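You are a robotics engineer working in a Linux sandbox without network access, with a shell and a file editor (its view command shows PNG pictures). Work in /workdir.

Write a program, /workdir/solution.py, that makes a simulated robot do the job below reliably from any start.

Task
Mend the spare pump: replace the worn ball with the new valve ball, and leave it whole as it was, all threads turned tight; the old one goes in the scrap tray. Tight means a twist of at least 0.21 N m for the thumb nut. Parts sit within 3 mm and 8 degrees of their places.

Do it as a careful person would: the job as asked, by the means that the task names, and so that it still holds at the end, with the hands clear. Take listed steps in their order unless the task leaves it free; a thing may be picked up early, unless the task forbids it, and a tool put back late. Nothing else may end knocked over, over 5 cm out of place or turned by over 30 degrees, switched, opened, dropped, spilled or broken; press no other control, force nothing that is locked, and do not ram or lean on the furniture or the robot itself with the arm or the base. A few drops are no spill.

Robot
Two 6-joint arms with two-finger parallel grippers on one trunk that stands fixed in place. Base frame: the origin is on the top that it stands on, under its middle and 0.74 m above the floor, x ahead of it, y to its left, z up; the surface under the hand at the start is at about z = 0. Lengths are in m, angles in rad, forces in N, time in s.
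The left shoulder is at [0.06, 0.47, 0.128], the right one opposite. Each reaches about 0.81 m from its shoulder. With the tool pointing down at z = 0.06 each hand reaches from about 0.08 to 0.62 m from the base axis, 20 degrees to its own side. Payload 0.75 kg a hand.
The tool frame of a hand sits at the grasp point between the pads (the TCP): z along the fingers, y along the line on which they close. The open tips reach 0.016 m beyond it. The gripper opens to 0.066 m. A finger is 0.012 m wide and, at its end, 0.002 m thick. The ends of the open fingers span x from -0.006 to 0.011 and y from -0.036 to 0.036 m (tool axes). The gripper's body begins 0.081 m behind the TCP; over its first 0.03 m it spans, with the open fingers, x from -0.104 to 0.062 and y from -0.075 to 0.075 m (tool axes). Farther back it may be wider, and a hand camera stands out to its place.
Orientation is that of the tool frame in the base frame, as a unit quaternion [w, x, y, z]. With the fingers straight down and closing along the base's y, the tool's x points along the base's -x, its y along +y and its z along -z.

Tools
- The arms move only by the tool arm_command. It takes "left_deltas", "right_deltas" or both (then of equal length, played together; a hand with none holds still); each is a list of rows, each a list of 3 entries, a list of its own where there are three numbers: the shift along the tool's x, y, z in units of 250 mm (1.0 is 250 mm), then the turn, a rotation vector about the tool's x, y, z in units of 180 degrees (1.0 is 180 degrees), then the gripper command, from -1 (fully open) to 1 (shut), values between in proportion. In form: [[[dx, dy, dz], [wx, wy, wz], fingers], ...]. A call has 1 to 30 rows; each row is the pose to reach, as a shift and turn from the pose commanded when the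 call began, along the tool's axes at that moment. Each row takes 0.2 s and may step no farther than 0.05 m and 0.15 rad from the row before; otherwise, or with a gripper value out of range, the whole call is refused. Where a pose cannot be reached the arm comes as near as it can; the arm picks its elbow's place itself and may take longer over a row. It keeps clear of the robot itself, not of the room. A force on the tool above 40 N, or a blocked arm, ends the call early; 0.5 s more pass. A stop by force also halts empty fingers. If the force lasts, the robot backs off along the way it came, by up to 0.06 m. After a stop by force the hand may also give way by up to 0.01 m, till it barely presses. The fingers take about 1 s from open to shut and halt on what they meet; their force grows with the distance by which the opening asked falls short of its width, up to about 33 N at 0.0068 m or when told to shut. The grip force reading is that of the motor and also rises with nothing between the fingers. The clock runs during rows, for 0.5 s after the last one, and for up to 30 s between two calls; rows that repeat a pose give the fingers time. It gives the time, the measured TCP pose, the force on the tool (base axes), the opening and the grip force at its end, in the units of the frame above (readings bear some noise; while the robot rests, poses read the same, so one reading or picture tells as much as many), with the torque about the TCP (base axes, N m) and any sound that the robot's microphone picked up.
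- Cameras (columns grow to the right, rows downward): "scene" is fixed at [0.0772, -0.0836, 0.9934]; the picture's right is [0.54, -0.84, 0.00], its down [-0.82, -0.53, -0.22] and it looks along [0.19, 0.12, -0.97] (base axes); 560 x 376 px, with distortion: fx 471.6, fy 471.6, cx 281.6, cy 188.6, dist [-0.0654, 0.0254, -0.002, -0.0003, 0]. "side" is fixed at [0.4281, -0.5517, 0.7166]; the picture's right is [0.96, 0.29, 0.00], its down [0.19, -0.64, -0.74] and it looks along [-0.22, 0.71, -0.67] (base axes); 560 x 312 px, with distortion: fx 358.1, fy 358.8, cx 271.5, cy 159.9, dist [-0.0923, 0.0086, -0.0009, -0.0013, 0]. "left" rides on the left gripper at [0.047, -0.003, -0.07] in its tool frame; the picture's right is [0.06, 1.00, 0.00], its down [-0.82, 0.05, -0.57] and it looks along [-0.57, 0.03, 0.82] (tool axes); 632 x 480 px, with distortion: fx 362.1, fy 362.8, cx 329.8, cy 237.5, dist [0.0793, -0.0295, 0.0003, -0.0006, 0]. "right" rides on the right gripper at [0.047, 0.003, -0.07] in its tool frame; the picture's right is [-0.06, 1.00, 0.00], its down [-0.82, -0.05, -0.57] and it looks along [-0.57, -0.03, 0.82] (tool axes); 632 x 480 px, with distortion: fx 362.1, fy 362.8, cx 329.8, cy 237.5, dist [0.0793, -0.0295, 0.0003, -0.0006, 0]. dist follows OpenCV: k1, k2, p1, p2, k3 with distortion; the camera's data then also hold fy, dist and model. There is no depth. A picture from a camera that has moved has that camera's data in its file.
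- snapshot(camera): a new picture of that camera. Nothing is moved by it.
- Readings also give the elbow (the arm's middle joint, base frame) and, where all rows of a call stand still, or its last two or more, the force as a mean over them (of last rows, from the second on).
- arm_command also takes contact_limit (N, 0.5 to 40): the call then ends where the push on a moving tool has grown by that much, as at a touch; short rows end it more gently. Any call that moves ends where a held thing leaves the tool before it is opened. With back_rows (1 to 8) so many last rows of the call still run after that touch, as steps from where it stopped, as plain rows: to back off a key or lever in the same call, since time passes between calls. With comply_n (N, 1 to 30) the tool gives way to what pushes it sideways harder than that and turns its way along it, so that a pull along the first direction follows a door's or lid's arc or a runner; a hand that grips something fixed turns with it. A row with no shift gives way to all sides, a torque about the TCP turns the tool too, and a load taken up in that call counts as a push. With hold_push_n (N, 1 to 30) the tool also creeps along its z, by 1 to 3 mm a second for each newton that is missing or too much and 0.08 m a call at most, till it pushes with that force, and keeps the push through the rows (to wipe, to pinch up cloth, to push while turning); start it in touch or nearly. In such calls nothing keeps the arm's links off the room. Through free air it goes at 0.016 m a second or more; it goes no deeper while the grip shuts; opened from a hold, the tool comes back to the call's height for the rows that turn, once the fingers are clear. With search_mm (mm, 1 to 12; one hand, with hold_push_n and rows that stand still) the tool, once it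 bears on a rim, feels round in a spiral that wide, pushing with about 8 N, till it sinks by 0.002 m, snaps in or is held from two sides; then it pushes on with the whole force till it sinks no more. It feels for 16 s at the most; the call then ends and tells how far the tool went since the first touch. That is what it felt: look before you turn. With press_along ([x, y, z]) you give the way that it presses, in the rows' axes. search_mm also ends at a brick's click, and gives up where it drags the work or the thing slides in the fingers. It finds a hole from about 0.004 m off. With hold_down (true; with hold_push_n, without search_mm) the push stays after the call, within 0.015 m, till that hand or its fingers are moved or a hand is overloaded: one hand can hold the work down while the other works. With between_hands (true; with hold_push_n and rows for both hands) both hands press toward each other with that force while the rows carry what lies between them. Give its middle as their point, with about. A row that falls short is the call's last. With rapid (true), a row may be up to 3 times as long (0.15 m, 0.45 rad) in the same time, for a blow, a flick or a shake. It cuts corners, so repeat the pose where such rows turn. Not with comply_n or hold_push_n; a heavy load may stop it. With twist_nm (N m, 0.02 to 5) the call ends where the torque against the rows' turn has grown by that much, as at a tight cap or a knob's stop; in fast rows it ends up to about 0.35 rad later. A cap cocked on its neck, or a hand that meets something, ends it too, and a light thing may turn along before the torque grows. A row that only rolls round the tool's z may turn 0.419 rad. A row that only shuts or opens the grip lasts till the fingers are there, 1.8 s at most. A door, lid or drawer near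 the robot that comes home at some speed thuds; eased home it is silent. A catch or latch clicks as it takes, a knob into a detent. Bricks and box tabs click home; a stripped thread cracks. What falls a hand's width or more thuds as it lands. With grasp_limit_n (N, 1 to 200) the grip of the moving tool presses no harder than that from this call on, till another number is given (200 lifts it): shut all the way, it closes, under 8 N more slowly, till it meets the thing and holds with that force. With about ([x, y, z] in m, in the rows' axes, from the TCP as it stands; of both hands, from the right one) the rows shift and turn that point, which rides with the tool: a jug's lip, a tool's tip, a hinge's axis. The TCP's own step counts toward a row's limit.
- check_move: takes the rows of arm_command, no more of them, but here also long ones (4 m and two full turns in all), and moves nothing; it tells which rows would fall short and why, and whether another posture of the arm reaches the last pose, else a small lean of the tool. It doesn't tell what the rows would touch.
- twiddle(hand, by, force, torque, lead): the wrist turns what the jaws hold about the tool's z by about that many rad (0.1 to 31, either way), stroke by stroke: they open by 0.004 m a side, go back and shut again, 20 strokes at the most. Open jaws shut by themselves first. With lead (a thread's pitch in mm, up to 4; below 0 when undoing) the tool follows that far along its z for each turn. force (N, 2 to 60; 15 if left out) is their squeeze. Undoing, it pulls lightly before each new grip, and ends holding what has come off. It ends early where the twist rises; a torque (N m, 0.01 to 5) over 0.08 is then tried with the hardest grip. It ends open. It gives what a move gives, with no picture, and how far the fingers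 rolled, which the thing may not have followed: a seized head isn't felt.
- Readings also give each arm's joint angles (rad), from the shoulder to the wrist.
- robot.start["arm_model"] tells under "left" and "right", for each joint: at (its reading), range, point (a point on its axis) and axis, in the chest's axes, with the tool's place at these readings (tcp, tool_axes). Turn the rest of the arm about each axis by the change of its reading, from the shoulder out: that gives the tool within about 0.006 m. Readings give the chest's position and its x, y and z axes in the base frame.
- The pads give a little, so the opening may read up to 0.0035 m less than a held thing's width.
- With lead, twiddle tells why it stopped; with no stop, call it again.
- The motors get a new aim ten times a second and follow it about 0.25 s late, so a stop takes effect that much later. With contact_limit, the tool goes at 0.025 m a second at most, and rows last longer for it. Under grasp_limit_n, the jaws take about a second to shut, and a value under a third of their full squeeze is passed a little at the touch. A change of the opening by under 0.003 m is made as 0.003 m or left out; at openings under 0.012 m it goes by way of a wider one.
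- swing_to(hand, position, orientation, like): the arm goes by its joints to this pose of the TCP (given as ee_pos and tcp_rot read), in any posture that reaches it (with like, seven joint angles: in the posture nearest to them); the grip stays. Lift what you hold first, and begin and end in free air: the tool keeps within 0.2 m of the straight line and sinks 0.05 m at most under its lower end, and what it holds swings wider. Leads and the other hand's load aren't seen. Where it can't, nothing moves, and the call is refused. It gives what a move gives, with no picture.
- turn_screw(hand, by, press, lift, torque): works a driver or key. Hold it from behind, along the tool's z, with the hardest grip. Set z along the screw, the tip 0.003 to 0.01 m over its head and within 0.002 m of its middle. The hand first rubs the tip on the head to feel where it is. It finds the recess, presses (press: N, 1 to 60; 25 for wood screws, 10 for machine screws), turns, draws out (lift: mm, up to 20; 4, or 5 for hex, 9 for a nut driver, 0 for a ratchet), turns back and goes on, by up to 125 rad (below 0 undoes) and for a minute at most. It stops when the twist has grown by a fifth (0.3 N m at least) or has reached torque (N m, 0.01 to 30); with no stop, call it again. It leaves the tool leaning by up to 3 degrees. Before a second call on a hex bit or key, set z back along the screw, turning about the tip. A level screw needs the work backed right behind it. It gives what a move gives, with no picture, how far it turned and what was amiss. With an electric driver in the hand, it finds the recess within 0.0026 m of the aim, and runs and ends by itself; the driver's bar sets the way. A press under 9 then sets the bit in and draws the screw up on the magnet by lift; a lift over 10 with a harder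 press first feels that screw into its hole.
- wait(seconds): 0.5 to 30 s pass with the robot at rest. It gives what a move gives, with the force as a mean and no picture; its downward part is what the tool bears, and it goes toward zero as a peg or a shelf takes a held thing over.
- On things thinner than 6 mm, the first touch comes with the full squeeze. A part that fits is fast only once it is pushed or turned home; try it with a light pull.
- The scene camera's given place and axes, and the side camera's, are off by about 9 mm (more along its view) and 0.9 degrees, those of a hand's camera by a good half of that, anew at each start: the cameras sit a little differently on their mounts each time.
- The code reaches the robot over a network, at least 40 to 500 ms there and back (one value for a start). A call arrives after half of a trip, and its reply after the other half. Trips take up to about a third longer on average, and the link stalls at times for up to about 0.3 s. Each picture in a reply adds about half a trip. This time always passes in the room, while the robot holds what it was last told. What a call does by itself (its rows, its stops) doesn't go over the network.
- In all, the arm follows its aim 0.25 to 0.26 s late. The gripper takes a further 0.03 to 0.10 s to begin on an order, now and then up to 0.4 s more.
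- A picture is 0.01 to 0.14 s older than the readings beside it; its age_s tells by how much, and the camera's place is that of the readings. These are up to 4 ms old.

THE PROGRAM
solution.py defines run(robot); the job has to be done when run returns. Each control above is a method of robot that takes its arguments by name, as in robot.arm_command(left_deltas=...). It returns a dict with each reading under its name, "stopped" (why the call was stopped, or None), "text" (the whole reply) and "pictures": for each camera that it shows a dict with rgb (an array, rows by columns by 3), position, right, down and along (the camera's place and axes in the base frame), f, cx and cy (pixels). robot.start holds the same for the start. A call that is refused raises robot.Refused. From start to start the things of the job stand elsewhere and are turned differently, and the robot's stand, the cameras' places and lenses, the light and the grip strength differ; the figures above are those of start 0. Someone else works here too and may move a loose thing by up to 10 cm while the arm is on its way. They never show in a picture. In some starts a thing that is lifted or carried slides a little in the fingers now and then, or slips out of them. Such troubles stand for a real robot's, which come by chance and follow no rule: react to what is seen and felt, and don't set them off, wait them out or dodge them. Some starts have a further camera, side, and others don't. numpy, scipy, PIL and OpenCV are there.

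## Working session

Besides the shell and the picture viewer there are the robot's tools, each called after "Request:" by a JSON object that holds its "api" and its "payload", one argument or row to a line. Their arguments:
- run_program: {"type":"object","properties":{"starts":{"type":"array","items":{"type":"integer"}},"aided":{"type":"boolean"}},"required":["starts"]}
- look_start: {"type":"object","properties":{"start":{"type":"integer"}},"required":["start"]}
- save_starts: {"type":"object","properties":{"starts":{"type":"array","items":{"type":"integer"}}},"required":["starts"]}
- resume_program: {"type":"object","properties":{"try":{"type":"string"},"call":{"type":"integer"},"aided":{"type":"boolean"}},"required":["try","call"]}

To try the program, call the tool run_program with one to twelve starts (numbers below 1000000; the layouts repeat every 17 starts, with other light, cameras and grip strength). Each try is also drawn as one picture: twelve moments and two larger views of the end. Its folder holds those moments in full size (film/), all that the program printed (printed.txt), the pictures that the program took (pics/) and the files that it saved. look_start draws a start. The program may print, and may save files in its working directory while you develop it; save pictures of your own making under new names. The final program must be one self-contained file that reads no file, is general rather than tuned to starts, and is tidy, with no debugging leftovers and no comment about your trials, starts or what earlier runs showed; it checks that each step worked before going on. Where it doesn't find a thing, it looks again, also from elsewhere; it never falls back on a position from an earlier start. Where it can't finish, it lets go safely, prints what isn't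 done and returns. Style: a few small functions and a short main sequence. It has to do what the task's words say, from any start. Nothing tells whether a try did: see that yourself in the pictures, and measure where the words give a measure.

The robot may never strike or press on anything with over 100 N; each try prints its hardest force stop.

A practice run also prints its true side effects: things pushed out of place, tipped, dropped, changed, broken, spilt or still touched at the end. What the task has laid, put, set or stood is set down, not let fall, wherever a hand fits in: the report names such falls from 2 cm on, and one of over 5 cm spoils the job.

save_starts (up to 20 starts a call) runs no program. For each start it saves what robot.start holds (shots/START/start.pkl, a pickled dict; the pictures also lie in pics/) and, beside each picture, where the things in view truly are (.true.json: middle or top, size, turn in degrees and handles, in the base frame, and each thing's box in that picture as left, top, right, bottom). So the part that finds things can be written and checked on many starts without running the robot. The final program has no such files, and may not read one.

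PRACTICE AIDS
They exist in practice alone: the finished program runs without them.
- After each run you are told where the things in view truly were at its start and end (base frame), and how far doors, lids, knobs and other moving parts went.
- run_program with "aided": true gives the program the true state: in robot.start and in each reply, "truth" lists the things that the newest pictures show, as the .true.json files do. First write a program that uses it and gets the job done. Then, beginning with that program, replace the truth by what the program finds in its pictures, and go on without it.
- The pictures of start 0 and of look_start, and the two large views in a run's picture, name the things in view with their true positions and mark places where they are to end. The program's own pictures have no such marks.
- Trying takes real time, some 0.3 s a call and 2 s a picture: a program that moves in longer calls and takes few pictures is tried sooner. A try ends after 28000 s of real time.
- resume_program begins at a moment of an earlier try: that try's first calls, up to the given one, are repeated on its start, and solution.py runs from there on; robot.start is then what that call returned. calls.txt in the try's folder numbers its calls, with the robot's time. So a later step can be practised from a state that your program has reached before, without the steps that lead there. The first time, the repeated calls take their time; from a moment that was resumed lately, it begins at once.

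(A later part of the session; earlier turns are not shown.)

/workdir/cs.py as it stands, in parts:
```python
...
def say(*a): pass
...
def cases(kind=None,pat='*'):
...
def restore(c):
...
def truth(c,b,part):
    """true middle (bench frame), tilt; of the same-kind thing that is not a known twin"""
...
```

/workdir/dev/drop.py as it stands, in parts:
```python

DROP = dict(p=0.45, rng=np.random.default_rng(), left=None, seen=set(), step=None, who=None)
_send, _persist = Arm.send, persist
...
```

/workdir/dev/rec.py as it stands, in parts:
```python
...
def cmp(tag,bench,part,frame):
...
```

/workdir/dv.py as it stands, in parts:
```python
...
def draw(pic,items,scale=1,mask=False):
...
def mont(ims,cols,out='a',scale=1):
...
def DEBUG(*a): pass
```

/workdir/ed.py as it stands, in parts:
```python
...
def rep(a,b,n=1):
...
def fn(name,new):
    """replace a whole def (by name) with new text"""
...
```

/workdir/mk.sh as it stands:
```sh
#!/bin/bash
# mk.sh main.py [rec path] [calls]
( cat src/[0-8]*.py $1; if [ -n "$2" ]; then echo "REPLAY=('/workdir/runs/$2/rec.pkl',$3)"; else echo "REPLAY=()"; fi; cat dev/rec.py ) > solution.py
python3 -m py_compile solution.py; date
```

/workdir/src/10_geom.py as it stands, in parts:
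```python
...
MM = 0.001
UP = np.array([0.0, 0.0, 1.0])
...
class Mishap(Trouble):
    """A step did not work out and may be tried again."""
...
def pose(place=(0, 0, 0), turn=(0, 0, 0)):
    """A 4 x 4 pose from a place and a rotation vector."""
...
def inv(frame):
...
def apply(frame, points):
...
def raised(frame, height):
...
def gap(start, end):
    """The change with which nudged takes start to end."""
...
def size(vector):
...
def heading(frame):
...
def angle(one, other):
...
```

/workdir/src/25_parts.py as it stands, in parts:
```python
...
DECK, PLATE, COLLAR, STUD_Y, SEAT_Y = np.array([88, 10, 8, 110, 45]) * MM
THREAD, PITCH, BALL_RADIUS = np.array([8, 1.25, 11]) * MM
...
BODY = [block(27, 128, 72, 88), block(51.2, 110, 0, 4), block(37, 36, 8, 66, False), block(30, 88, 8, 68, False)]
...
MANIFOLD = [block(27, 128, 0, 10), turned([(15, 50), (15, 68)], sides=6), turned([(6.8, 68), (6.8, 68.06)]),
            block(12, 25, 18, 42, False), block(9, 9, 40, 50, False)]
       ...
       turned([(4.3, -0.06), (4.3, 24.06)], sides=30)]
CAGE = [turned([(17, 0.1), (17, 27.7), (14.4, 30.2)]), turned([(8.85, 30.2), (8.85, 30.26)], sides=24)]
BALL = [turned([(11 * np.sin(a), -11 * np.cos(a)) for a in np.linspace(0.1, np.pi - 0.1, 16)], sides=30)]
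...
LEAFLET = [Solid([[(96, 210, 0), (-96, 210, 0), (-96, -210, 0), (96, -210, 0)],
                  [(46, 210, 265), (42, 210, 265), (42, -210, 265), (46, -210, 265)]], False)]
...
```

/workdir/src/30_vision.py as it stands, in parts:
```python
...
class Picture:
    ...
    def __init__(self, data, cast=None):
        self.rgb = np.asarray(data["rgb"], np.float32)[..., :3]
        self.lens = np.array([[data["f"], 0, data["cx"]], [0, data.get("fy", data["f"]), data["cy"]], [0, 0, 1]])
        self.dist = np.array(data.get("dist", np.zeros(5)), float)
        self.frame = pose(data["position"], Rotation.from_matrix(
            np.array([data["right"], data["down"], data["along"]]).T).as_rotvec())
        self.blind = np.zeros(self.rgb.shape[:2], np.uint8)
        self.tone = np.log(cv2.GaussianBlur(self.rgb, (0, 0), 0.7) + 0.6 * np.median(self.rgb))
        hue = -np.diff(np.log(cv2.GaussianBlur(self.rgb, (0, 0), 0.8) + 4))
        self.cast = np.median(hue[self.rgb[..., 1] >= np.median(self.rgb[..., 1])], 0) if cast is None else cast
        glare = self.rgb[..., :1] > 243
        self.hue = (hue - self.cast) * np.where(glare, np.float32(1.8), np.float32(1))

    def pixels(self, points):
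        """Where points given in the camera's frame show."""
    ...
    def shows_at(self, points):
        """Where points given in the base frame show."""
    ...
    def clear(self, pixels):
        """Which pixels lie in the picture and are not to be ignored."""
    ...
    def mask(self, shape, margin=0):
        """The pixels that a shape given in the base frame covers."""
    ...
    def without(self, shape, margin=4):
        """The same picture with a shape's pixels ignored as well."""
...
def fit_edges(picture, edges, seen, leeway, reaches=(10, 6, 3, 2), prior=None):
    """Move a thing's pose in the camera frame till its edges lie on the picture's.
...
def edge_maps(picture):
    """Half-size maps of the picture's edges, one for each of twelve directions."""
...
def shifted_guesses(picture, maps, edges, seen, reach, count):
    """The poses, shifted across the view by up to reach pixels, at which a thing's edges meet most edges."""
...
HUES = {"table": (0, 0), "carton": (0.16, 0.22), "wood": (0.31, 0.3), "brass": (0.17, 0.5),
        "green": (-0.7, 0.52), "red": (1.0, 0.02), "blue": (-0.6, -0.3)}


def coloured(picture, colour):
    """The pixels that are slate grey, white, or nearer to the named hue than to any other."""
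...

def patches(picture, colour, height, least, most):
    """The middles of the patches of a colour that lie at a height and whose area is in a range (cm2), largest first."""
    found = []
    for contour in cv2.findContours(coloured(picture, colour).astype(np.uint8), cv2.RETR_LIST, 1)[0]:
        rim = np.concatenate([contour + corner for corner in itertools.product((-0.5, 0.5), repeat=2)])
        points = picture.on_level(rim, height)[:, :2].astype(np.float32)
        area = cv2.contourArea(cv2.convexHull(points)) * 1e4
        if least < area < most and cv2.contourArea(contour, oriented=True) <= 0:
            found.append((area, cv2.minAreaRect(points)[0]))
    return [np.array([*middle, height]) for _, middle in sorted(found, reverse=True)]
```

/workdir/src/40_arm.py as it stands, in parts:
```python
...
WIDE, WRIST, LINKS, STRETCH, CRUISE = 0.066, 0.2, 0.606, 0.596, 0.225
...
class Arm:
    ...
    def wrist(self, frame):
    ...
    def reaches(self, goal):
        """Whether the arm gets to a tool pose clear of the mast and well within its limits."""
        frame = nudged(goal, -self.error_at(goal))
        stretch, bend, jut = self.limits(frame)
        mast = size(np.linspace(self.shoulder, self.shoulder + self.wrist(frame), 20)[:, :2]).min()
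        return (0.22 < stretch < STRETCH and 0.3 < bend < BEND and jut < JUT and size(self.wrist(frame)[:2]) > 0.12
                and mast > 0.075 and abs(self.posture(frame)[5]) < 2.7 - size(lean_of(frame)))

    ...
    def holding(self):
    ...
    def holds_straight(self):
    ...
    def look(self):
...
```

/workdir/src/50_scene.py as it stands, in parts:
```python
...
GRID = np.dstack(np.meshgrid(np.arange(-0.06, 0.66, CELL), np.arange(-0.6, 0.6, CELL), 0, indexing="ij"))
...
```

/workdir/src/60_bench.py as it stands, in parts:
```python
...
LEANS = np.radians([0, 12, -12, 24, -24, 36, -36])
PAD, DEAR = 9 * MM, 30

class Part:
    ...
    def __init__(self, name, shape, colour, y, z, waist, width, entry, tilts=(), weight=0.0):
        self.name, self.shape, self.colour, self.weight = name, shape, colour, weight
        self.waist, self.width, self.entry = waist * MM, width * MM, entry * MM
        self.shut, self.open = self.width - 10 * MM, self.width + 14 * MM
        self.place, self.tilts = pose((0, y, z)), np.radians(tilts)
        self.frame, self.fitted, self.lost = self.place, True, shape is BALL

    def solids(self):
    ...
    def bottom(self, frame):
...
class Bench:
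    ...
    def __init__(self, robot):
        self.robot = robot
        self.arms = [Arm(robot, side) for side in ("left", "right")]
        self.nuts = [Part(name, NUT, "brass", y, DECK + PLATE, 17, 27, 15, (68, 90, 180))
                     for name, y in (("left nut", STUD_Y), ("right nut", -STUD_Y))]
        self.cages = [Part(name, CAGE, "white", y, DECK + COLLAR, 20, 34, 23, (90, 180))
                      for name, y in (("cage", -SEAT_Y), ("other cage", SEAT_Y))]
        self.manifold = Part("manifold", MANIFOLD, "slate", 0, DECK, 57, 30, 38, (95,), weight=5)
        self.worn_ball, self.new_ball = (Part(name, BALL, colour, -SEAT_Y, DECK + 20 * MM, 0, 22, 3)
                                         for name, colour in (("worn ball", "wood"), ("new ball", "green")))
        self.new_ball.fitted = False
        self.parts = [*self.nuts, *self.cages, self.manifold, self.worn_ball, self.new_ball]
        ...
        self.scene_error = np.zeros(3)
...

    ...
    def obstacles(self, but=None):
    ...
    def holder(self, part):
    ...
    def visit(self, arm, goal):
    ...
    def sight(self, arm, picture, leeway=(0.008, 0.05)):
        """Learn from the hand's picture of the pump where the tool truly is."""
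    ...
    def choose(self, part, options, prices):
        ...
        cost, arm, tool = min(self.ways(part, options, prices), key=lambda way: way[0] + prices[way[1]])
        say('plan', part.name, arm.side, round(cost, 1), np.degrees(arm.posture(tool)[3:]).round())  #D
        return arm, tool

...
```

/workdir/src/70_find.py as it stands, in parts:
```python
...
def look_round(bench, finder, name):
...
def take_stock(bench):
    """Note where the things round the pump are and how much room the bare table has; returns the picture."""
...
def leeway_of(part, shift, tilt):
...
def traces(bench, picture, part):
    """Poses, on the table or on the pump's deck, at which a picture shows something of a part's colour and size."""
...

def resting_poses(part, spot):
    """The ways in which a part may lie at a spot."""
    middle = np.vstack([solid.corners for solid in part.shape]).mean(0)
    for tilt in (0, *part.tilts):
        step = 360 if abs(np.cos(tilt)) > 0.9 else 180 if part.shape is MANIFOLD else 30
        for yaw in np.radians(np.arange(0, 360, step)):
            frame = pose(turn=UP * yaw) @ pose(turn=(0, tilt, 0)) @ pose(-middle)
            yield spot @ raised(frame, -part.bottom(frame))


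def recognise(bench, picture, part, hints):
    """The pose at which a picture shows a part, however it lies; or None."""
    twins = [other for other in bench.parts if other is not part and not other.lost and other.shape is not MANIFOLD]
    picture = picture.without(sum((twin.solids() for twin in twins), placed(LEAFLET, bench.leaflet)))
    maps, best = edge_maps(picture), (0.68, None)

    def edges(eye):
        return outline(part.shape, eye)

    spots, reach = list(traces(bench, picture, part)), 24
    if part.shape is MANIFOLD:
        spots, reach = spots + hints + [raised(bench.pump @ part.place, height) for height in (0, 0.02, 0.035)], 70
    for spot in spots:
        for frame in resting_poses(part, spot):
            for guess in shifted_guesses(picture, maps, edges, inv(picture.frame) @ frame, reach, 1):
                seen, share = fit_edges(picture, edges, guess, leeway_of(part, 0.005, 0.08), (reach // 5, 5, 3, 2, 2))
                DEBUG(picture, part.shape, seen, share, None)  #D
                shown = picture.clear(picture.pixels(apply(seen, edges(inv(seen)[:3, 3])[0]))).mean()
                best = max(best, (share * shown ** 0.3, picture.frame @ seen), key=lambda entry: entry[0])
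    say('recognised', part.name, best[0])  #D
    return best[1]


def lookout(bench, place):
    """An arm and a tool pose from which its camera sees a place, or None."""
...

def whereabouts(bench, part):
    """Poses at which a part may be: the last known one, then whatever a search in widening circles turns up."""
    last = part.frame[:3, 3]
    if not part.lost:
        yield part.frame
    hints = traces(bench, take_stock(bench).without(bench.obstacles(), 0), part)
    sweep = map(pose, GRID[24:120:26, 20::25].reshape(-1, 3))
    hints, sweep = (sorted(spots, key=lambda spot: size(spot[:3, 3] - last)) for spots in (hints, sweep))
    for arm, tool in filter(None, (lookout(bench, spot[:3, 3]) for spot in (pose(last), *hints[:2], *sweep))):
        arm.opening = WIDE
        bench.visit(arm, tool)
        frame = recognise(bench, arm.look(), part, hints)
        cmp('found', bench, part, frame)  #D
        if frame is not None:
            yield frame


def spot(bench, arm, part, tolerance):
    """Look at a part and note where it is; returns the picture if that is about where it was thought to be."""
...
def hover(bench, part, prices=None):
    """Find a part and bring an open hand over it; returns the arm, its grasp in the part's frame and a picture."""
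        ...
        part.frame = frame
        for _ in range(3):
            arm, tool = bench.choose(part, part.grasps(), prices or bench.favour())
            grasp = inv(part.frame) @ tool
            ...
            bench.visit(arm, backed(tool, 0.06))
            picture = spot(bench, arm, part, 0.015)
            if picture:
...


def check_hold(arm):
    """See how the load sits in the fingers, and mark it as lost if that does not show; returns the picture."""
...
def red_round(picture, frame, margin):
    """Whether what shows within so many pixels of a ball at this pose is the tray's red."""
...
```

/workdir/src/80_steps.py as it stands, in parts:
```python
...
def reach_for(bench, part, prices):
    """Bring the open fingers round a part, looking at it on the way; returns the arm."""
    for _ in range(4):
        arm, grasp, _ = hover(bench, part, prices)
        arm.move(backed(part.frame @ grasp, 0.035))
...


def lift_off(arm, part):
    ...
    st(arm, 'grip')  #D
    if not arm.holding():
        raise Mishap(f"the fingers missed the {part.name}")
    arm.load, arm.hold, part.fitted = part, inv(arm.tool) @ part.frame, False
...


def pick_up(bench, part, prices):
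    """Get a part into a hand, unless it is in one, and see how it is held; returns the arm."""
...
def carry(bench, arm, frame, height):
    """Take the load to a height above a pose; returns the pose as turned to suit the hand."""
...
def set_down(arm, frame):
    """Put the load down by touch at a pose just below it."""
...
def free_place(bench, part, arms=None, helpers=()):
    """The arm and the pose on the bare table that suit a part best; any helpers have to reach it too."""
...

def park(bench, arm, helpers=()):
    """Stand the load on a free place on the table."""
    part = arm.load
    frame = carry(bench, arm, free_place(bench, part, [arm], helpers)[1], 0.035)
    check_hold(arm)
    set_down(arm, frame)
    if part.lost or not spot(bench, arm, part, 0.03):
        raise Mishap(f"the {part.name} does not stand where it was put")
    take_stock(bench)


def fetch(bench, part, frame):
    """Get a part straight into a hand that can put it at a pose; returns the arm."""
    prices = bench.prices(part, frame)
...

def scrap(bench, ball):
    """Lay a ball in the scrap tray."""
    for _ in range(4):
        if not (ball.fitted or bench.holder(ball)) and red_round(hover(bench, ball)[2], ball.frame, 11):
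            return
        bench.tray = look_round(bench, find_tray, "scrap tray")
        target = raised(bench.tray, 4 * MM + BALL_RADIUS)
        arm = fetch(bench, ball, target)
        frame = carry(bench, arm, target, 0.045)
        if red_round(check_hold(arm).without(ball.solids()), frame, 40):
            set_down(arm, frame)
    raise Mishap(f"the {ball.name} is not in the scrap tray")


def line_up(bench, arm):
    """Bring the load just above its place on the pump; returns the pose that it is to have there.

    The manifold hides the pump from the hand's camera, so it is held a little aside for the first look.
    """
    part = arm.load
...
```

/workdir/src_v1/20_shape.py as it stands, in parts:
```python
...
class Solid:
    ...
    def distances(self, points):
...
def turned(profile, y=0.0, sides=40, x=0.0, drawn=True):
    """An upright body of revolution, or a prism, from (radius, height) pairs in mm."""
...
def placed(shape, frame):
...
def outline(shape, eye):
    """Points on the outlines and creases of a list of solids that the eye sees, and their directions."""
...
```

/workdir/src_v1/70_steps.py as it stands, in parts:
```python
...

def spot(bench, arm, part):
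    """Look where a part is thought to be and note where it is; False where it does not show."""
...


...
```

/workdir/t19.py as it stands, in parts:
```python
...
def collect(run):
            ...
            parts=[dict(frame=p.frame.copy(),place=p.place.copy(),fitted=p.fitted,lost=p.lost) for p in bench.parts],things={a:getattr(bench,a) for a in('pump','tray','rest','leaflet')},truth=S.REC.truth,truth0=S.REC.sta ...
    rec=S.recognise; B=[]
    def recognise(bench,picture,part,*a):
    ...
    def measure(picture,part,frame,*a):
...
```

```bash
cd /workdir && cp -r src src_015 && python3 - <<'E'
from ed import *
rep('''CAGE = [turned([(17, 0.1), (17, 27.7), (14.4, 30.2)]), turned([(8.85, 30.2), (8.85, 30.26)], sides=24)]''',
'''CAGE = [turned([(17, 26.1), (17, 27.7), (14.4, 30.2)]), turned([(8.85, 30.2), (8.85, 30.26)], sides=24),
        turned([(16.6, 4), (16.6, 27)]), turned([(17, 0.1), (17, 8)]), turned([(14, 0.04), (14, 0.1)])]''')
rep('''+ 0.6 * np.median(self.rgb))''','''+ max(30, 0.6 * np.median(self.rgb)))''')
rep('''size(self.wrist(frame)[:2]) > 0.12''','''size(self.wrist(frame)[:2]) > 0.16''')
rep('''57, 30, 38, (95,), weight=5)''','''57, 30, 38, (27, 95), weight=5)''')
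rep('''        self.place, self.tilts = pose((0, y, z)), np.radians(tilts)
''','''        self.place, self.tilts = pose((0, y, z)), np.radians(tilts)
        self.middle = UP * np.vstack([solid.corners for solid in shape])[:, 2].mean()
''')
fn('resting_poses','''
def resting_poses(part, spot):
    """The ways in which a part may lie at a spot."""
    for tilt in (0, *part.tilts):
        step = 360 if abs(np.cos(tilt)) > 0.99 else 180 if part.shape is MANIFOLD else 30
        for yaw in np.radians(np.arange(0, 360, step)):
            frame = pose(turn=UP * yaw) @ pose(turn=(0, tilt, 0)) @ pose(-part.middle)
            yield spot @ raised(frame, -part.bottom(frame))


def footing(part, frame):
    """The spot on which a part rests at a pose."""
    return pose((*apply(frame, part.middle)[:2], part.bottom(frame)), UP * heading(frame))


def plausible(bench, picture, part, frame):
    """Whether a part can be at a pose, and the picture has its colour there."""
    middle = apply(frame, part.middle)
    inside = (picture.mask(placed(part.shape, frame)) > 0) & (picture.blind == 0)
    room = min(solid.distances(middle) for solid in bench.obstacles(part))
    return inside.any() and (room > 0 or middle[2] > DECK) and middle[0] > GRID[0, 0, 0]
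''')
fn('recognise','''
def recognise(bench, picture, part, hints):
    """The pose at which a picture shows a part, however it lies; or None. hints are spots worth a try."""
    twins = [other for other in bench.parts if other is not part and not other.lost and other.shape is part.shape]
    picture = picture.without(sum((twin.solids() for twin in twins), placed(LEAFLET, bench.leaflet)))
    maps, best = edge_maps(picture), (0.6, None)

    def edges(eye):
        return outline(part.shape, eye)

    for spot in (*hints, *traces(bench, picture, part)):
        distance = size(gap(picture.frame, spot)[:3])
        reach = int(70 if part.shape is MANIFOLD else min(70, 8 / distance))
        for frame in resting_poses(part, spot) if distance < 0.45 else ():
            for guess in shifted_guesses(picture, maps, edges, inv(picture.frame) @ frame, reach, 1):
                seen, share = fit_edges(picture, edges, guess, leeway_of(part, 0.005, 0.08), (reach // 5, 5, 3, 2, 2))
                DEBUG(picture, part.shape, seen, share, None)  #D
                share *= picture.clear(picture.pixels(apply(seen, edges(inv(seen)[:3, 3])[0]))).mean() ** 0.3
                if share > best[0] and plausible(bench, picture, part, picture.frame @ seen):
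                    best = share, picture.frame @ seen
    say('recognised', part.name, best[0])  #D
    return best[1]
''')
E
cat > t24.py <<'E'
from cs import *
import dv,multiprocessing as mp
def one(c):
    b,pic,part=restore(c); t=truth(c,b,part); sh=[]
    dv.say=lambda *a: sh.append(a[-1])
    hints=list(c['hints'])[:2]+[raised(b.pump@part.place,h) for h in ((0,.02,.035) if part.shape is MANIFOLD else (0,))]
    t0=time.process_time(); r=recognise(b,pic,part,hints); dt=time.process_time()-t0
    vis=t is not None and pic.clear(pic.shows_at(t[0][None]))[0]
    if r is None: return ('FN' if vis else 'TN',c['run'][-3:],c['n'],part.name,0,dt,None)
    ok=t is not None and size(middle(part,r)-t[0])<.018
    tilt=np.degrees(angle(r[:3,2],UP)); kind='FP' if not ok else 'TP' if part.shape is BALL or abs(tilt-t[1])<30 else 'ORI'
    if part.name=='new ball': kind='TP'
    inside=(pic.mask(placed(part.shape,r))>0)&(pic.blind==0); g=pic.rgb.mean(2)
    return (kind,c['run'][-3:],c['n'],part.name,sh[-1],dt,(round(coloured(pic,part.colour)[inside].mean(),2),round(float(np.percentile(g[inside],75)/np.median(g[pic.blind==0])),2),np.median(pic.hue[inside],0).round(2),round(size(r[:3,3]-pic.frame[:3,3]),2)))
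C=[c for c in cases('rec') if len(sys.argv)<2 or str(c['part']) in sys.argv[1]]
with mp.Pool(2) as P: out=P.map(one,C,1)
import collections
print(collections.Counter((o[3].split()[-1],o[0]) for o in out),'cpu',np.percentile([o[5] for o in out],[50,90,100]))
for o in out:
    if o[0] in('FP','ORI') or o[0]=='TP' and (o[3]=='cage' or o[4]<.75 or o[6][0]<.6): print(*o[:4],round(o[4],2),*o[6])
print('FN',[o[1]+':'+str(o[2])+o[3] for o in out if o[0]=='FN'])
E
export OMP_NUM_THREADS=1 OPENBLAS_NUM_THREADS=1; time python3 t24.py
```

```text
Counter({('manifold', 'TN'): 34, ('nut', 'TP'): 33, ('manifold', 'TP'): 27, ('cage', 'TP'): 24, ('nut', 'FP'): 17, ('nut', 'TN'): 16, ('ball', 'TP'): 10, ('cage', 'TN'): 6, ('cage', 'FP'): 5, ('nut', 'FN'): 2, ('manifold', 'FN'): 2, ('cage', 'FN'): 2}) cpu [1.6103 2.9736 5.7234]
TP 117 176 manifold 0.64 0.93 0.71 [ 0.01 -0.09] 0.3
FP 106 135 right nut 0.67 0.0 0.72 [ 0.   -0.09] 0.21
FP 117 64 left nut 0.82 0.21 1.21 [ 0.04 -0.04] 0.35
FP 117 70 left nut 0.62 0.23 1.21 [ 0.04 -0.03] 0.33
TP 117 74 left nut 0.75 0.39 0.85 [0.98 0.5 ] 0.31
TP 117 88 left nut 0.72 0.64 1.1 [0.36 0.57] 0.31
FP 117 222 right nut 0.61 0.0 0.72 [ 0.   -0.09] 0.2
FP 117 248 right nut 0.64 0.24 1.09 [ 0.04 -0.03] 0.34
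FP 117 275 right nut 0.68 0.0 0.78 [ 0.  -0.1] 0.19
TP 118 342 cage 0.94 0.28 0.91 [0.05 0.01] 0.3
TP 118 374 cage 0.81 0.69 1.41 [0.05 0.01] 0.28
FP 126 158 right nut 0.62 0.26 1.14 [ 0.05 -0.01] 0.31
FP 126 181 right nut 0.63 0.27 1.0 [ 0.04 -0.01] 0.29
FP 126 184 right nut 0.64 0.27 0.95 [ 0.03 -0.04] 0.32
FP 126 251 right nut 0.67 0.3 1.05 [ 0.05 -0.02] 0.29
FP 126 268 right nut 0.64 0.27 0.95 [ 0.03 -0.05] 0.31
FP 126 271 right nut 0.67 0.27 0.84 [ 0.04 -0.04] 0.33
FP 126 280 right nut 0.72 0.31 1.22 [ 0.04 -0.04] 0.28
FP 126 289 right nut 0.67 0.21 1.15 [ 0.03 -0.03] 0.31
FP 126 295 right nut 0.62 0.28 0.95 [ 0.03 -0.04] 0.32
FP 126 324 right nut 0.69 0.28 1.38 [ 0.04 -0.04] 0.28
TP 127 287 cage 0.82 0.72 1.54 [0.05 0.01] 0.26
TP 127 319 cage 0.82 0.5 1.34 [0.05 0.01] 0.3
TP 127 348 cage 0.91 0.32 1.17 [0.05 0.01] 0.28
TP 127 381 cage 0.76 0.47 1.31 [0.05 0.01] 0.28
TP 127 491 cage 0.79 0.6 1.46 [0.05 0.01] 0.29
TP 127 493 cage 0.8 0.59 1.46 [0.05 0.01] 0.28
FP 127 503 cage 0.66 0.32 0.39 [ 0.02 -0.08] 0.39
FP 127 519 cage 0.75 0.31 0.78 [-0.27 -0.22] 0.34
FP 127 523 cage 0.63 0.24 0.44 [ 0.02 -0.07] 0.38
FP 127 531 cage 0.62 0.15 1.19 [-0.14 -0.16] 0.35
TP 127 541 cage 0.83 0.33 1.41 [ 0.05 -0.  ] 0.34
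TP 128 205 manifold 0.75 0.85 0.68 [ 0.01 -0.09] 0.28
FP 129 357 cage 0.62 0.52 1.42 [ 0.04 -0.04] 0.2
TP 129 363 cage 0.85 0.45 1.62 [0.05 0.01] 0.33
TP 129 398 cage 0.89 0.51 1.47 [0.06 0.01] 0.29
TP 129 432 cage 0.9 0.38 1.22 [0.05 0.01] 0.27
TP 129 464 cage 0.83 0.43 1.46 [0.05 0.01] 0.28
TP 129 478 cage 0.83 0.52 1.44 [0.05 0.01] 0.28
TP 130 240 cage 0.68 0.67 1.12 [0.06 0.02] 0.29
TP 130 269 cage 0.87 0.55 1.5 [0.06 0.01] 0.29
TP 130 436 cage 0.92 0.32 1.19 [0.05 0.01] 0.29
TP 130 493 cage 0.87 0.49 1.33 [0.05 0.01] 0.29
TP 130 526 cage 0.87 0.56 1.38 [0.06 0.01] 0.29
TP 130 579 cage 0.83 0.27 1.1 [0.05 0.01] 0.28
TP 130 614 cage 0.82 0.6 1.4 [0.05 0.01] 0.3
TP 130 678 cage 0.9 0.38 1.25 [0.05 0.  ] 0.27
TP 130 710 cage 0.76 0.43 1.32 [0.05 0.01] 0.29
TP 130 714 cage 0.76 0.44 1.32 [0.05 0.01] 0.29
FP 131 69 left nut 0.68 0.22 1.22 [ 0.01 -0.02] 0.37
FN ['117:263right nut', '128:241manifold', '128:243manifold', '130:231cage', '130:233cage', '131:91left nut']
real	2m49.752s
user	5m31.936s
sys	0m0.748s
```

```bash
cd /workdir && cat > t25.py <<'E'
from cs import *
import collections
H=collections.defaultdict(list)
for c in cases('spot'):
    if c['result'] is None: continue
    b,pic,part=restore(c); r=c['result']; t=truth(c,b,part)
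    if t is not None and size(middle(part,r)-t[0])>.018: continue
    inside=(pic.mask(placed(part.shape,r))>0)&(pic.blind==0)
    H[part.colour].append(np.median(pic.hue[inside],0))
for k,h in H.items():
    h=np.array(h); m=np.median(h,0); print(k,len(h),m,size(m),np.percentile(size(h-m),[50,90,98,100]))
E
python3 t25.py
```

```text
brass 312 [0.209  0.5984] 0.63387394 [0.0187 0.0777 0.4903 0.9854]
slate 84 [ 0.0097 -0.0899] 0.09037247 [0.0032 0.0085 0.0142 0.0174]
white 167 [0.0534 0.0165] 0.055850964 [0.0051 0.0122 0.0243 0.0317]
wood 43 [0.3767 0.2651] 0.46058702 [0.0132 0.0468 0.0582 0.0659]
green 51 [-0.8009  0.5755] 0.98623395 [0.0375 0.0752 0.0944 0.1087]
```

```bash
cd /workdir && python3 - <<'E'
import glob,re,collections,numpy as np
W=collections.defaultdict(list); C=collections.defaultdict(list)
for f in sorted(glob.glob('runs/01[3-5]*/log.txt')):
    name=None
    for l in open(f):
        m=re.match(r'#(\d+) \S+ plan (.*) (left|right) (\S+)',l)
        if m: name=m[2].split()[-1]; cost=float(m[4]); C[name].append((cost,f[5:17],m[1]))
        m=re.match(r'#(\d+) \S+ grip .* w (\S+)',l)
        if m: W[name].append((float(m[2]),f[5:17]+':'+m[1],cost))
for k,w in W.items():
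    w.sort(); print(k,len(w),w[:5],'...',w[len(w)//2][0],w[-5:])
for k,c in C.items(): print(k,np.percentile([x[0] for x in c],[50,80,90,95,99]),[x for x in c if x[0]>110][:40])
E
```

```text
nut 191 [(16.7, '015_start126:171', 84.5), (18.4, '015_start126:216', 285.7), (26.1, '013_start105:47', 7.2), (26.1, '013_start106:119', 6.9), (26.1, '013_start106:128', 6.9)] ... 26.4 [(27.1, '015_start130:851', 2.7), (27.1, '015_start130:946', 2.8), (27.3, '015_start117:371', 4.9), (27.9, '015_start117:724', 7.0), (29.5, '015_start117:144', 81.2)]
manifold 54 [(29.0, '013_start105:157', 6.5), (29.0, '013_start105:337', 3.5), (29.0, '015_start106:417', 3.3), (29.0, '015_start106:434', 3.7), (29.0, '015_start130:189', 8.3)] ... 29.2 [(29.5, '015_start117:400', 6.6), (29.5, '015_start117:423', 7.5), (29.5, '015_start117:445', 7.6), (29.5, '015_start117:658', 3.5), (29.5, '015_start128:175', 6.1)]
cage 70 [(30.0, '014_start119:295', 2.6), (30.2, '013_start110:294', 4.6), (30.2, '013_start113:287', 4.7), (30.4, '013_start106:289', 3.0), (30.4, '013_start111:295', 3.0)] ... 31.7 [(32.1, '015_start129:443', 82.2), (32.3, '015_start130:547', 31.3), (32.3, '015_start130:689', 79.0), (32.4, '015_start118:355', 80.8), (32.4, '015_start118:385', 39.2)]
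ball 55 [(19.4, '013_start113:224', 12.2), (19.4, '014_start120:235', 12.1), (19.4, '014_start126:225', 12.1), (19.4, '015_start118:250', 11.2), (19.4, '015_start118:302', 7.4)] ... 19.6 [(19.8, '014_start115:254', 9.4), (19.8, '014_start122:264', 6.0), (19.8, '014_start124:256', 2.6), (19.8, '015_start106:345', 5.1), (19.8, '015_start130:395', 4.0)]
nut [  6.5     8.12   77.49  155.64  670.271] [(637.9, '015_start106', '135'), (111.9, '015_start106', '138'), (570.4, '015_start117', '64'), (640.6, '015_start117', '70'), (115.4, '015_start117', '74'), (156.6, '015_start117', '77'), (110.2, '015_start117', '80'), (775.3, '015_start117', '222'), (1147.0, '015_start117', '269'), (439.1, '015_start126', '184'), (285.7, '015_start126', '200'), (251.9, '015_start126', '220'), (404.6, '015_start126', '225'), (291.8, '015_start126', '230'), (283.0, '015_start126', '244'), (354.2, '015_start126', '251'), (422.4, '015_start126', '253'), (305.3, '015_start126', '259'), (706.5, '015_start126', '271'), (137.4, '015_start126', '280'), (217.7, '015_start126', '282'), (498.6, '015_start126', '295'), (670.3, '015_start126', '298'), (570.2, '015_start126', '306'), (583.4, '015_start126', '313'), (595.7, '015_start126', '318'), (834.0, '015_start126', '324'), (770.1, '015_start126', '326'), (667.4, '015_start131', '69'), (451.6, '015_start131', '85')]
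manifold [ 6.3   6.5   6.94  8.37 10.61] []
cage [  6.1    7.2   43.04  79.   623.48] [(534.2, '015_start121', '358'), (658.2, '015_start121', '368'), (658.5, '015_start121', '373'), (659.9, '015_start121', '378'), (141.2, '015_start127', '493'), (142.6, '015_start127', '503'), (148.2, '015_start127', '523')]
ball [ 9.5  10.42 11.52 12.1  12.2 ] []
```

```bash
cd /workdir && python3 - <<'E'
from ed import *
rep('''        "green": (-0.7, 0.52), "red": (1.0, 0.02), "blue": (-0.6, -0.3)}
''','''        "green": (-0.7, 0.52), "red": (1.0, 0.02), "blue": (-0.6, -0.3)}
TINTS = {"slate": (0.01, -0.09), "white": (0.055, 0.015)}
''')
rep('''def patches(''','''def looks(picture, shape, colour):
    """Whether most of what shows of a shape given in the base frame has a colour."""
    inside, hue = picture.mask(shape) > picture.blind, (HUES | TINTS)[colour]
    return inside.any() and size(np.median(picture.hue[inside], 0) - hue) < 0.015 + 0.45 * size(hue)


def patches(''')
fn('plausible','''
def plausible(bench, picture, part, frame):
    """Whether a part can be at a pose, and the picture has its colour there."""
    middle = apply(frame, part.middle)
    room = min(solid.distances(middle) for solid in placed(BODY, bench.pump))
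    return room > -5 * MM and middle[0] > GRID[0, 0, 0] and looks(picture, placed(part.shape, frame), part.colour)
''')
rep("maps, best = edge_maps(picture), (0.6, None)","maps, best = edge_maps(picture), (0.62, None)")
fn('whereabouts','''
def whereabouts(bench, part):
    """Poses at which a part may be: the last known one, then whatever a search in widening circles turns up."""
    last = part.frame[:3, 3]
    if not part.lost:
        yield part.frame
    hints = traces(bench, take_stock(bench).without(bench.obstacles(), 0), part)
    sweep = map(pose, GRID[24:120:26, 20::25].reshape(-1, 3))
    hints, sweep = (sorted(spots, key=lambda spot: size(spot[:3, 3] - last)) for spots in (hints, sweep))
    on_pump = [raised(footing(part, bench.pump @ part.place), part.entry * share) for share in (0, 0.5, 0.9)]
    for arm, tool in filter(None, (lookout(bench, spot[:3, 3]) for spot in (pose(last), *hints[:2], *sweep))):
        arm.opening = WIDE
        bench.visit(arm, tool)
        frame = recognise(bench, arm.look(), part, hints[:2] + on_pump)
        cmp('found', bench, part, frame)  #D
        if frame is not None:
            yield frame
''')
fn('spot','''
def gauge(picture, part, frame):
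    """The pose of a part at rest, sought round the given one; or None."""
    standing = frame[2, 2] > 0.99 and frame[2, 3] < 0.03
    return measure(picture, part, frame, *((0.003, 0.015) if part.fitted else (0.01, 0.025 if standing else 0.12)))


def spot(bench, arm, part, tolerance):
    """Look at a part and note where it is; returns the picture if that is about where it was thought to be."""
    picture, expected = arm.look(), part.frame
    if part.fitted:
        bench.sight(arm, picture)
    frame = None if part.lost else gauge(picture, part, expected)
    if frame is None:
        part.fitted, part.lost = False, True
        frame = recognise(bench, picture, part, [footing(part, expected)])
        frame = None if frame is None else gauge(picture, part, frame)
    cmp('spot', bench, part, frame)  #D
    if frame is None:
        return None
    part.frame, part.lost = frame, False
    return picture if size(gap(expected, frame)[:3]) < tolerance and expected[:3, 2] @ frame[:3, 2] > 0.9 else None
''')
rep('''    if not arm.holding():
        raise Mishap(f"the fingers missed the {part.name}")''','''    if abs(arm.width - part.width + 2 * MM) > 3.7 * MM:
        raise Mishap(f"the fingers did not get hold of the {part.name}")''')
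rep('''        say('plan', part.name''','''        if cost > BLOCKED:
            raise Mishap(f"there is no room for a hand round the {part.name}")
        say('plan', part.name''')
rep("PAD, DEAR = 9 * MM, 30","PAD, DEAR, BLOCKED = 9 * MM, 30, 220")
E
grep -n "hover(" src/*.py dev/m1.py
```

```text
src/70_find.py:55:        hover(bench, ball)
src/70_find.py:175:def hover(bench, part, prices=None):
src/70_find.py:214:        picture = hover(bench, cage)[2]
src/80_steps.py:8:        arm, grasp, _ = hover(bench, part, prices)
src/80_steps.py:122:        if not (ball.fitted or bench.holder(ball)) and red_round(hover(bench, ball)[2], ball.frame, 11):
src/80_steps.py:173:    hover(bench, part, bench.favour(min(bench.arms, key=lambda arm: size(gap(arm.tool, part.frame)[:3]))))
```

```bash
cd /workdir && python3 - <<'E'
from ed import *
fn('park','''
def park(bench, arm, helpers=()):
    """Stand the load on a free place on the table; one that is held askew comes to rest as it may."""
    part = arm.load
    frame = carry(bench, arm, free_place(bench, part, [arm], helpers)[1], 0.035)
    check_hold(arm)
    part.lost = not arm.holds_straight()
    set_down(arm, frame)
    spot(bench, arm, part)
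    if part.lost:
        raise Mishap(f"the {part.name} is not where it was put")
    take_stock(bench)
''')
rep("def spot(bench, arm, part, tolerance):","def spot(bench, arm, part, tolerance=0.015):")
rep("spot(bench, arm, part, 0.015)","spot(bench, arm, part)")
rep('''    for _ in range(3):
        arm = pick_up(bench, part, prices)''','''    for _ in range(4):
        arm = pick_up(bench, part, prices)''')
fn('scrap','''
def scrap(bench, ball):
    """Lay a ball in the scrap tray."""
    def in_tray():
        return not (ball.fitted or bench.holder(ball)) and red_round(hover(bench, ball)[2], ball.frame, 11)

    if bench.attempt > 3 and in_tray():
        return
    for _ in range(4):
        bench.tray = look_round(bench, find_tray, "scrap tray")
        target = raised(bench.tray, 4 * MM + BALL_RADIUS)
        arm = fetch(bench, ball, target)
        frame = carry(bench, arm, target, 0.045)
        if red_round(check_hold(arm).without(ball.solids()), frame, 40):
            set_down(arm, frame)
        if in_tray():
            return
    raise Mishap(f"the {ball.name} is not in the scrap tray")
''')
E
export OMP_NUM_THREADS=1 OPENBLAS_NUM_THREADS=1; sed -i "s/hints=list(c\['hints'\]).*/hints=list(c['hints'])[:2]+[raised(footing(part,b.pump@part.place),h*part.entry) for h in (0,.5,.9)]/; s/o\[3\]=='cage' or o\[4\]<.75 or o\[6\]\[0\]<.6/o[4]<.75/" t24.py; time python3 t24.py
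```

```text
Counter({('manifold', 'TN'): 34, ('nut', 'TN'): 33, ('nut', 'TP'): 32, ('manifold', 'TP'): 27, ('cage', 'TP'): 24, ('ball', 'TP'): 10, ('cage', 'TN'): 9, ('cage', 'FN'): 4, ('nut', 'FN'): 3, ('manifold', 'FN'): 2}) cpu [1.9357 3.1646 5.6268]
TP 117 176 manifold 0.64 0.93 0.71 [ 0.01 -0.09] 0.3
TP 117 88 left nut 0.72 0.64 1.1 [0.36 0.57] 0.31
TP 128 205 manifold 0.75 0.85 0.68 [ 0.01 -0.09] 0.28
TP 130 240 cage 0.68 0.67 1.12 [0.06 0.02] 0.29
FN ['117:248right nut', '117:263right nut', '127:523cage', '127:531cage', '128:241manifold', '128:243manifold', '130:231cage', '130:233cage', '131:91left nut']
real	3m7.365s
user	6m3.423s
sys	0m0.878s
```

```bash
cd /workdir && cat > t26.py <<'E'
from cs import *
want=sys.argv[1].split(','); ims=[]
for c in cases('rec'):
    if f"{c['run'][-3:]}:{c['n']}" in want:
        b,pic,part=restore(c); t=truth(c,b,part); im=draw(pic,[]); u=pic.shows_at(t[0][None])[0].astype(int); cv2.circle(im,u.tolist(),45,(0,0,255),1); cv2.putText(im,f"{c['run'][-3:]}:{c['n']}",(5,460),0,.8,(0,255,255),2); ims.append(im)
mont(ims,3,'a',.7)
E
python3 t26.py 117:248,117:263,127:523,127:531,130:231,131:91
```

```text
(no output)
```

View /workdir/view/a.jpg

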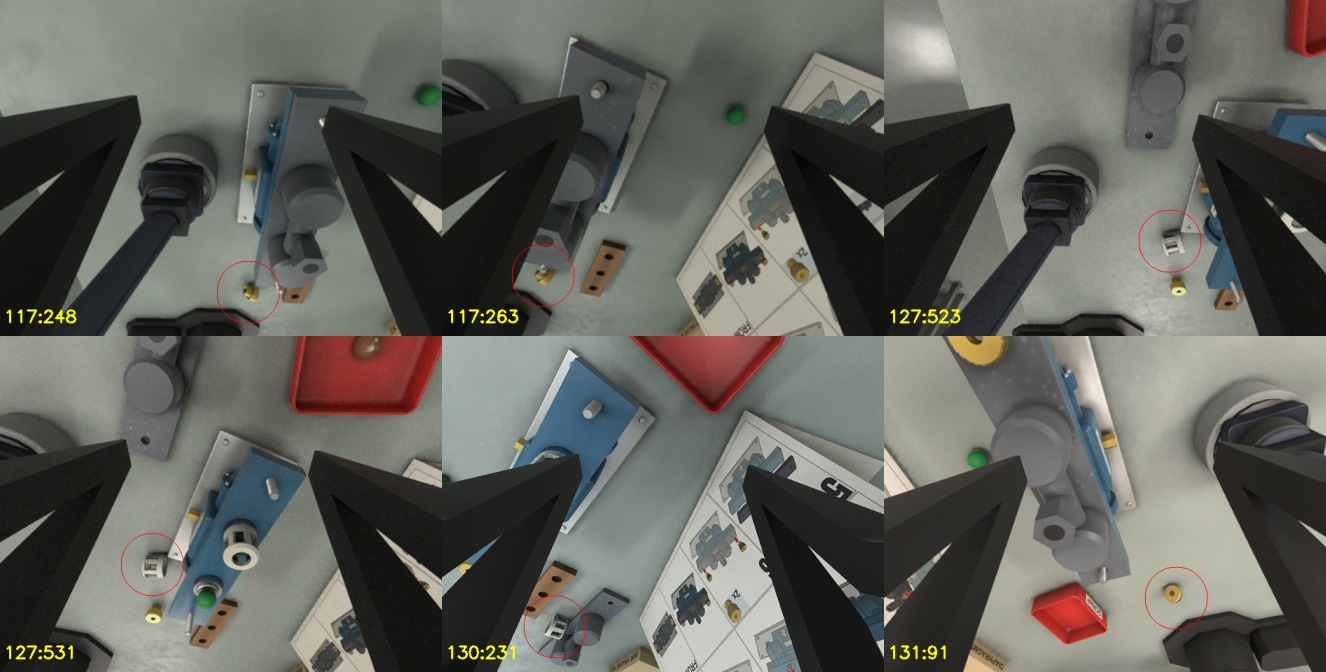

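```bash
cd /workdir && python3 - <<'E'
from ed import *
rep("if distance < 0.45 else ()","if distance < 0.52 else ()")
E
sed -i 's/DROP = dict(p=0.45/DROP = dict(p=0.4/' dev/drop.py; ./mk.sh dev/m1.py; timeout 500 python3 mock.py 13 2>&1 | tail -4; cat dev/m1.py dev/drop.py > dev/m2.py; ./mk.sh dev/m2.py
```

```text
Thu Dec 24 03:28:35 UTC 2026
13 The pump is mended.
wall 23 cpu 24 03:28:58
free manifold [('left', ([0.05 , 0.195]), 30, (0.005))];free left nut [('left', ([0.32, 0.43]), 0, (0.03))];free right nut [('right', ([ 0.2 , -0.18]), 0, (0.03))];manifold left 6.2 [-0. -0. 67.];manifold left 3.4 [ -0. 0. 122.];free cage [('right', ([ 0.11, -0.18]), 0, (0.03))];worn ball left 9.4 [-0. -0. -6.];worn ball left 9.6 [ 0. 0. -32.];worn ball left 10.0 [ -0. -0. -32.];new ball right 9.2 [31. 18. 34.];new ball right 8.4 [-0. 0. 4.];new ball right 9.7 [ 0. -0. 4.];manifold left 3.1 [ -0. 0. -58.];manifold left 6.4 [ -0. 0. -113.];
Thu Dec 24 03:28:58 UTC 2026
```

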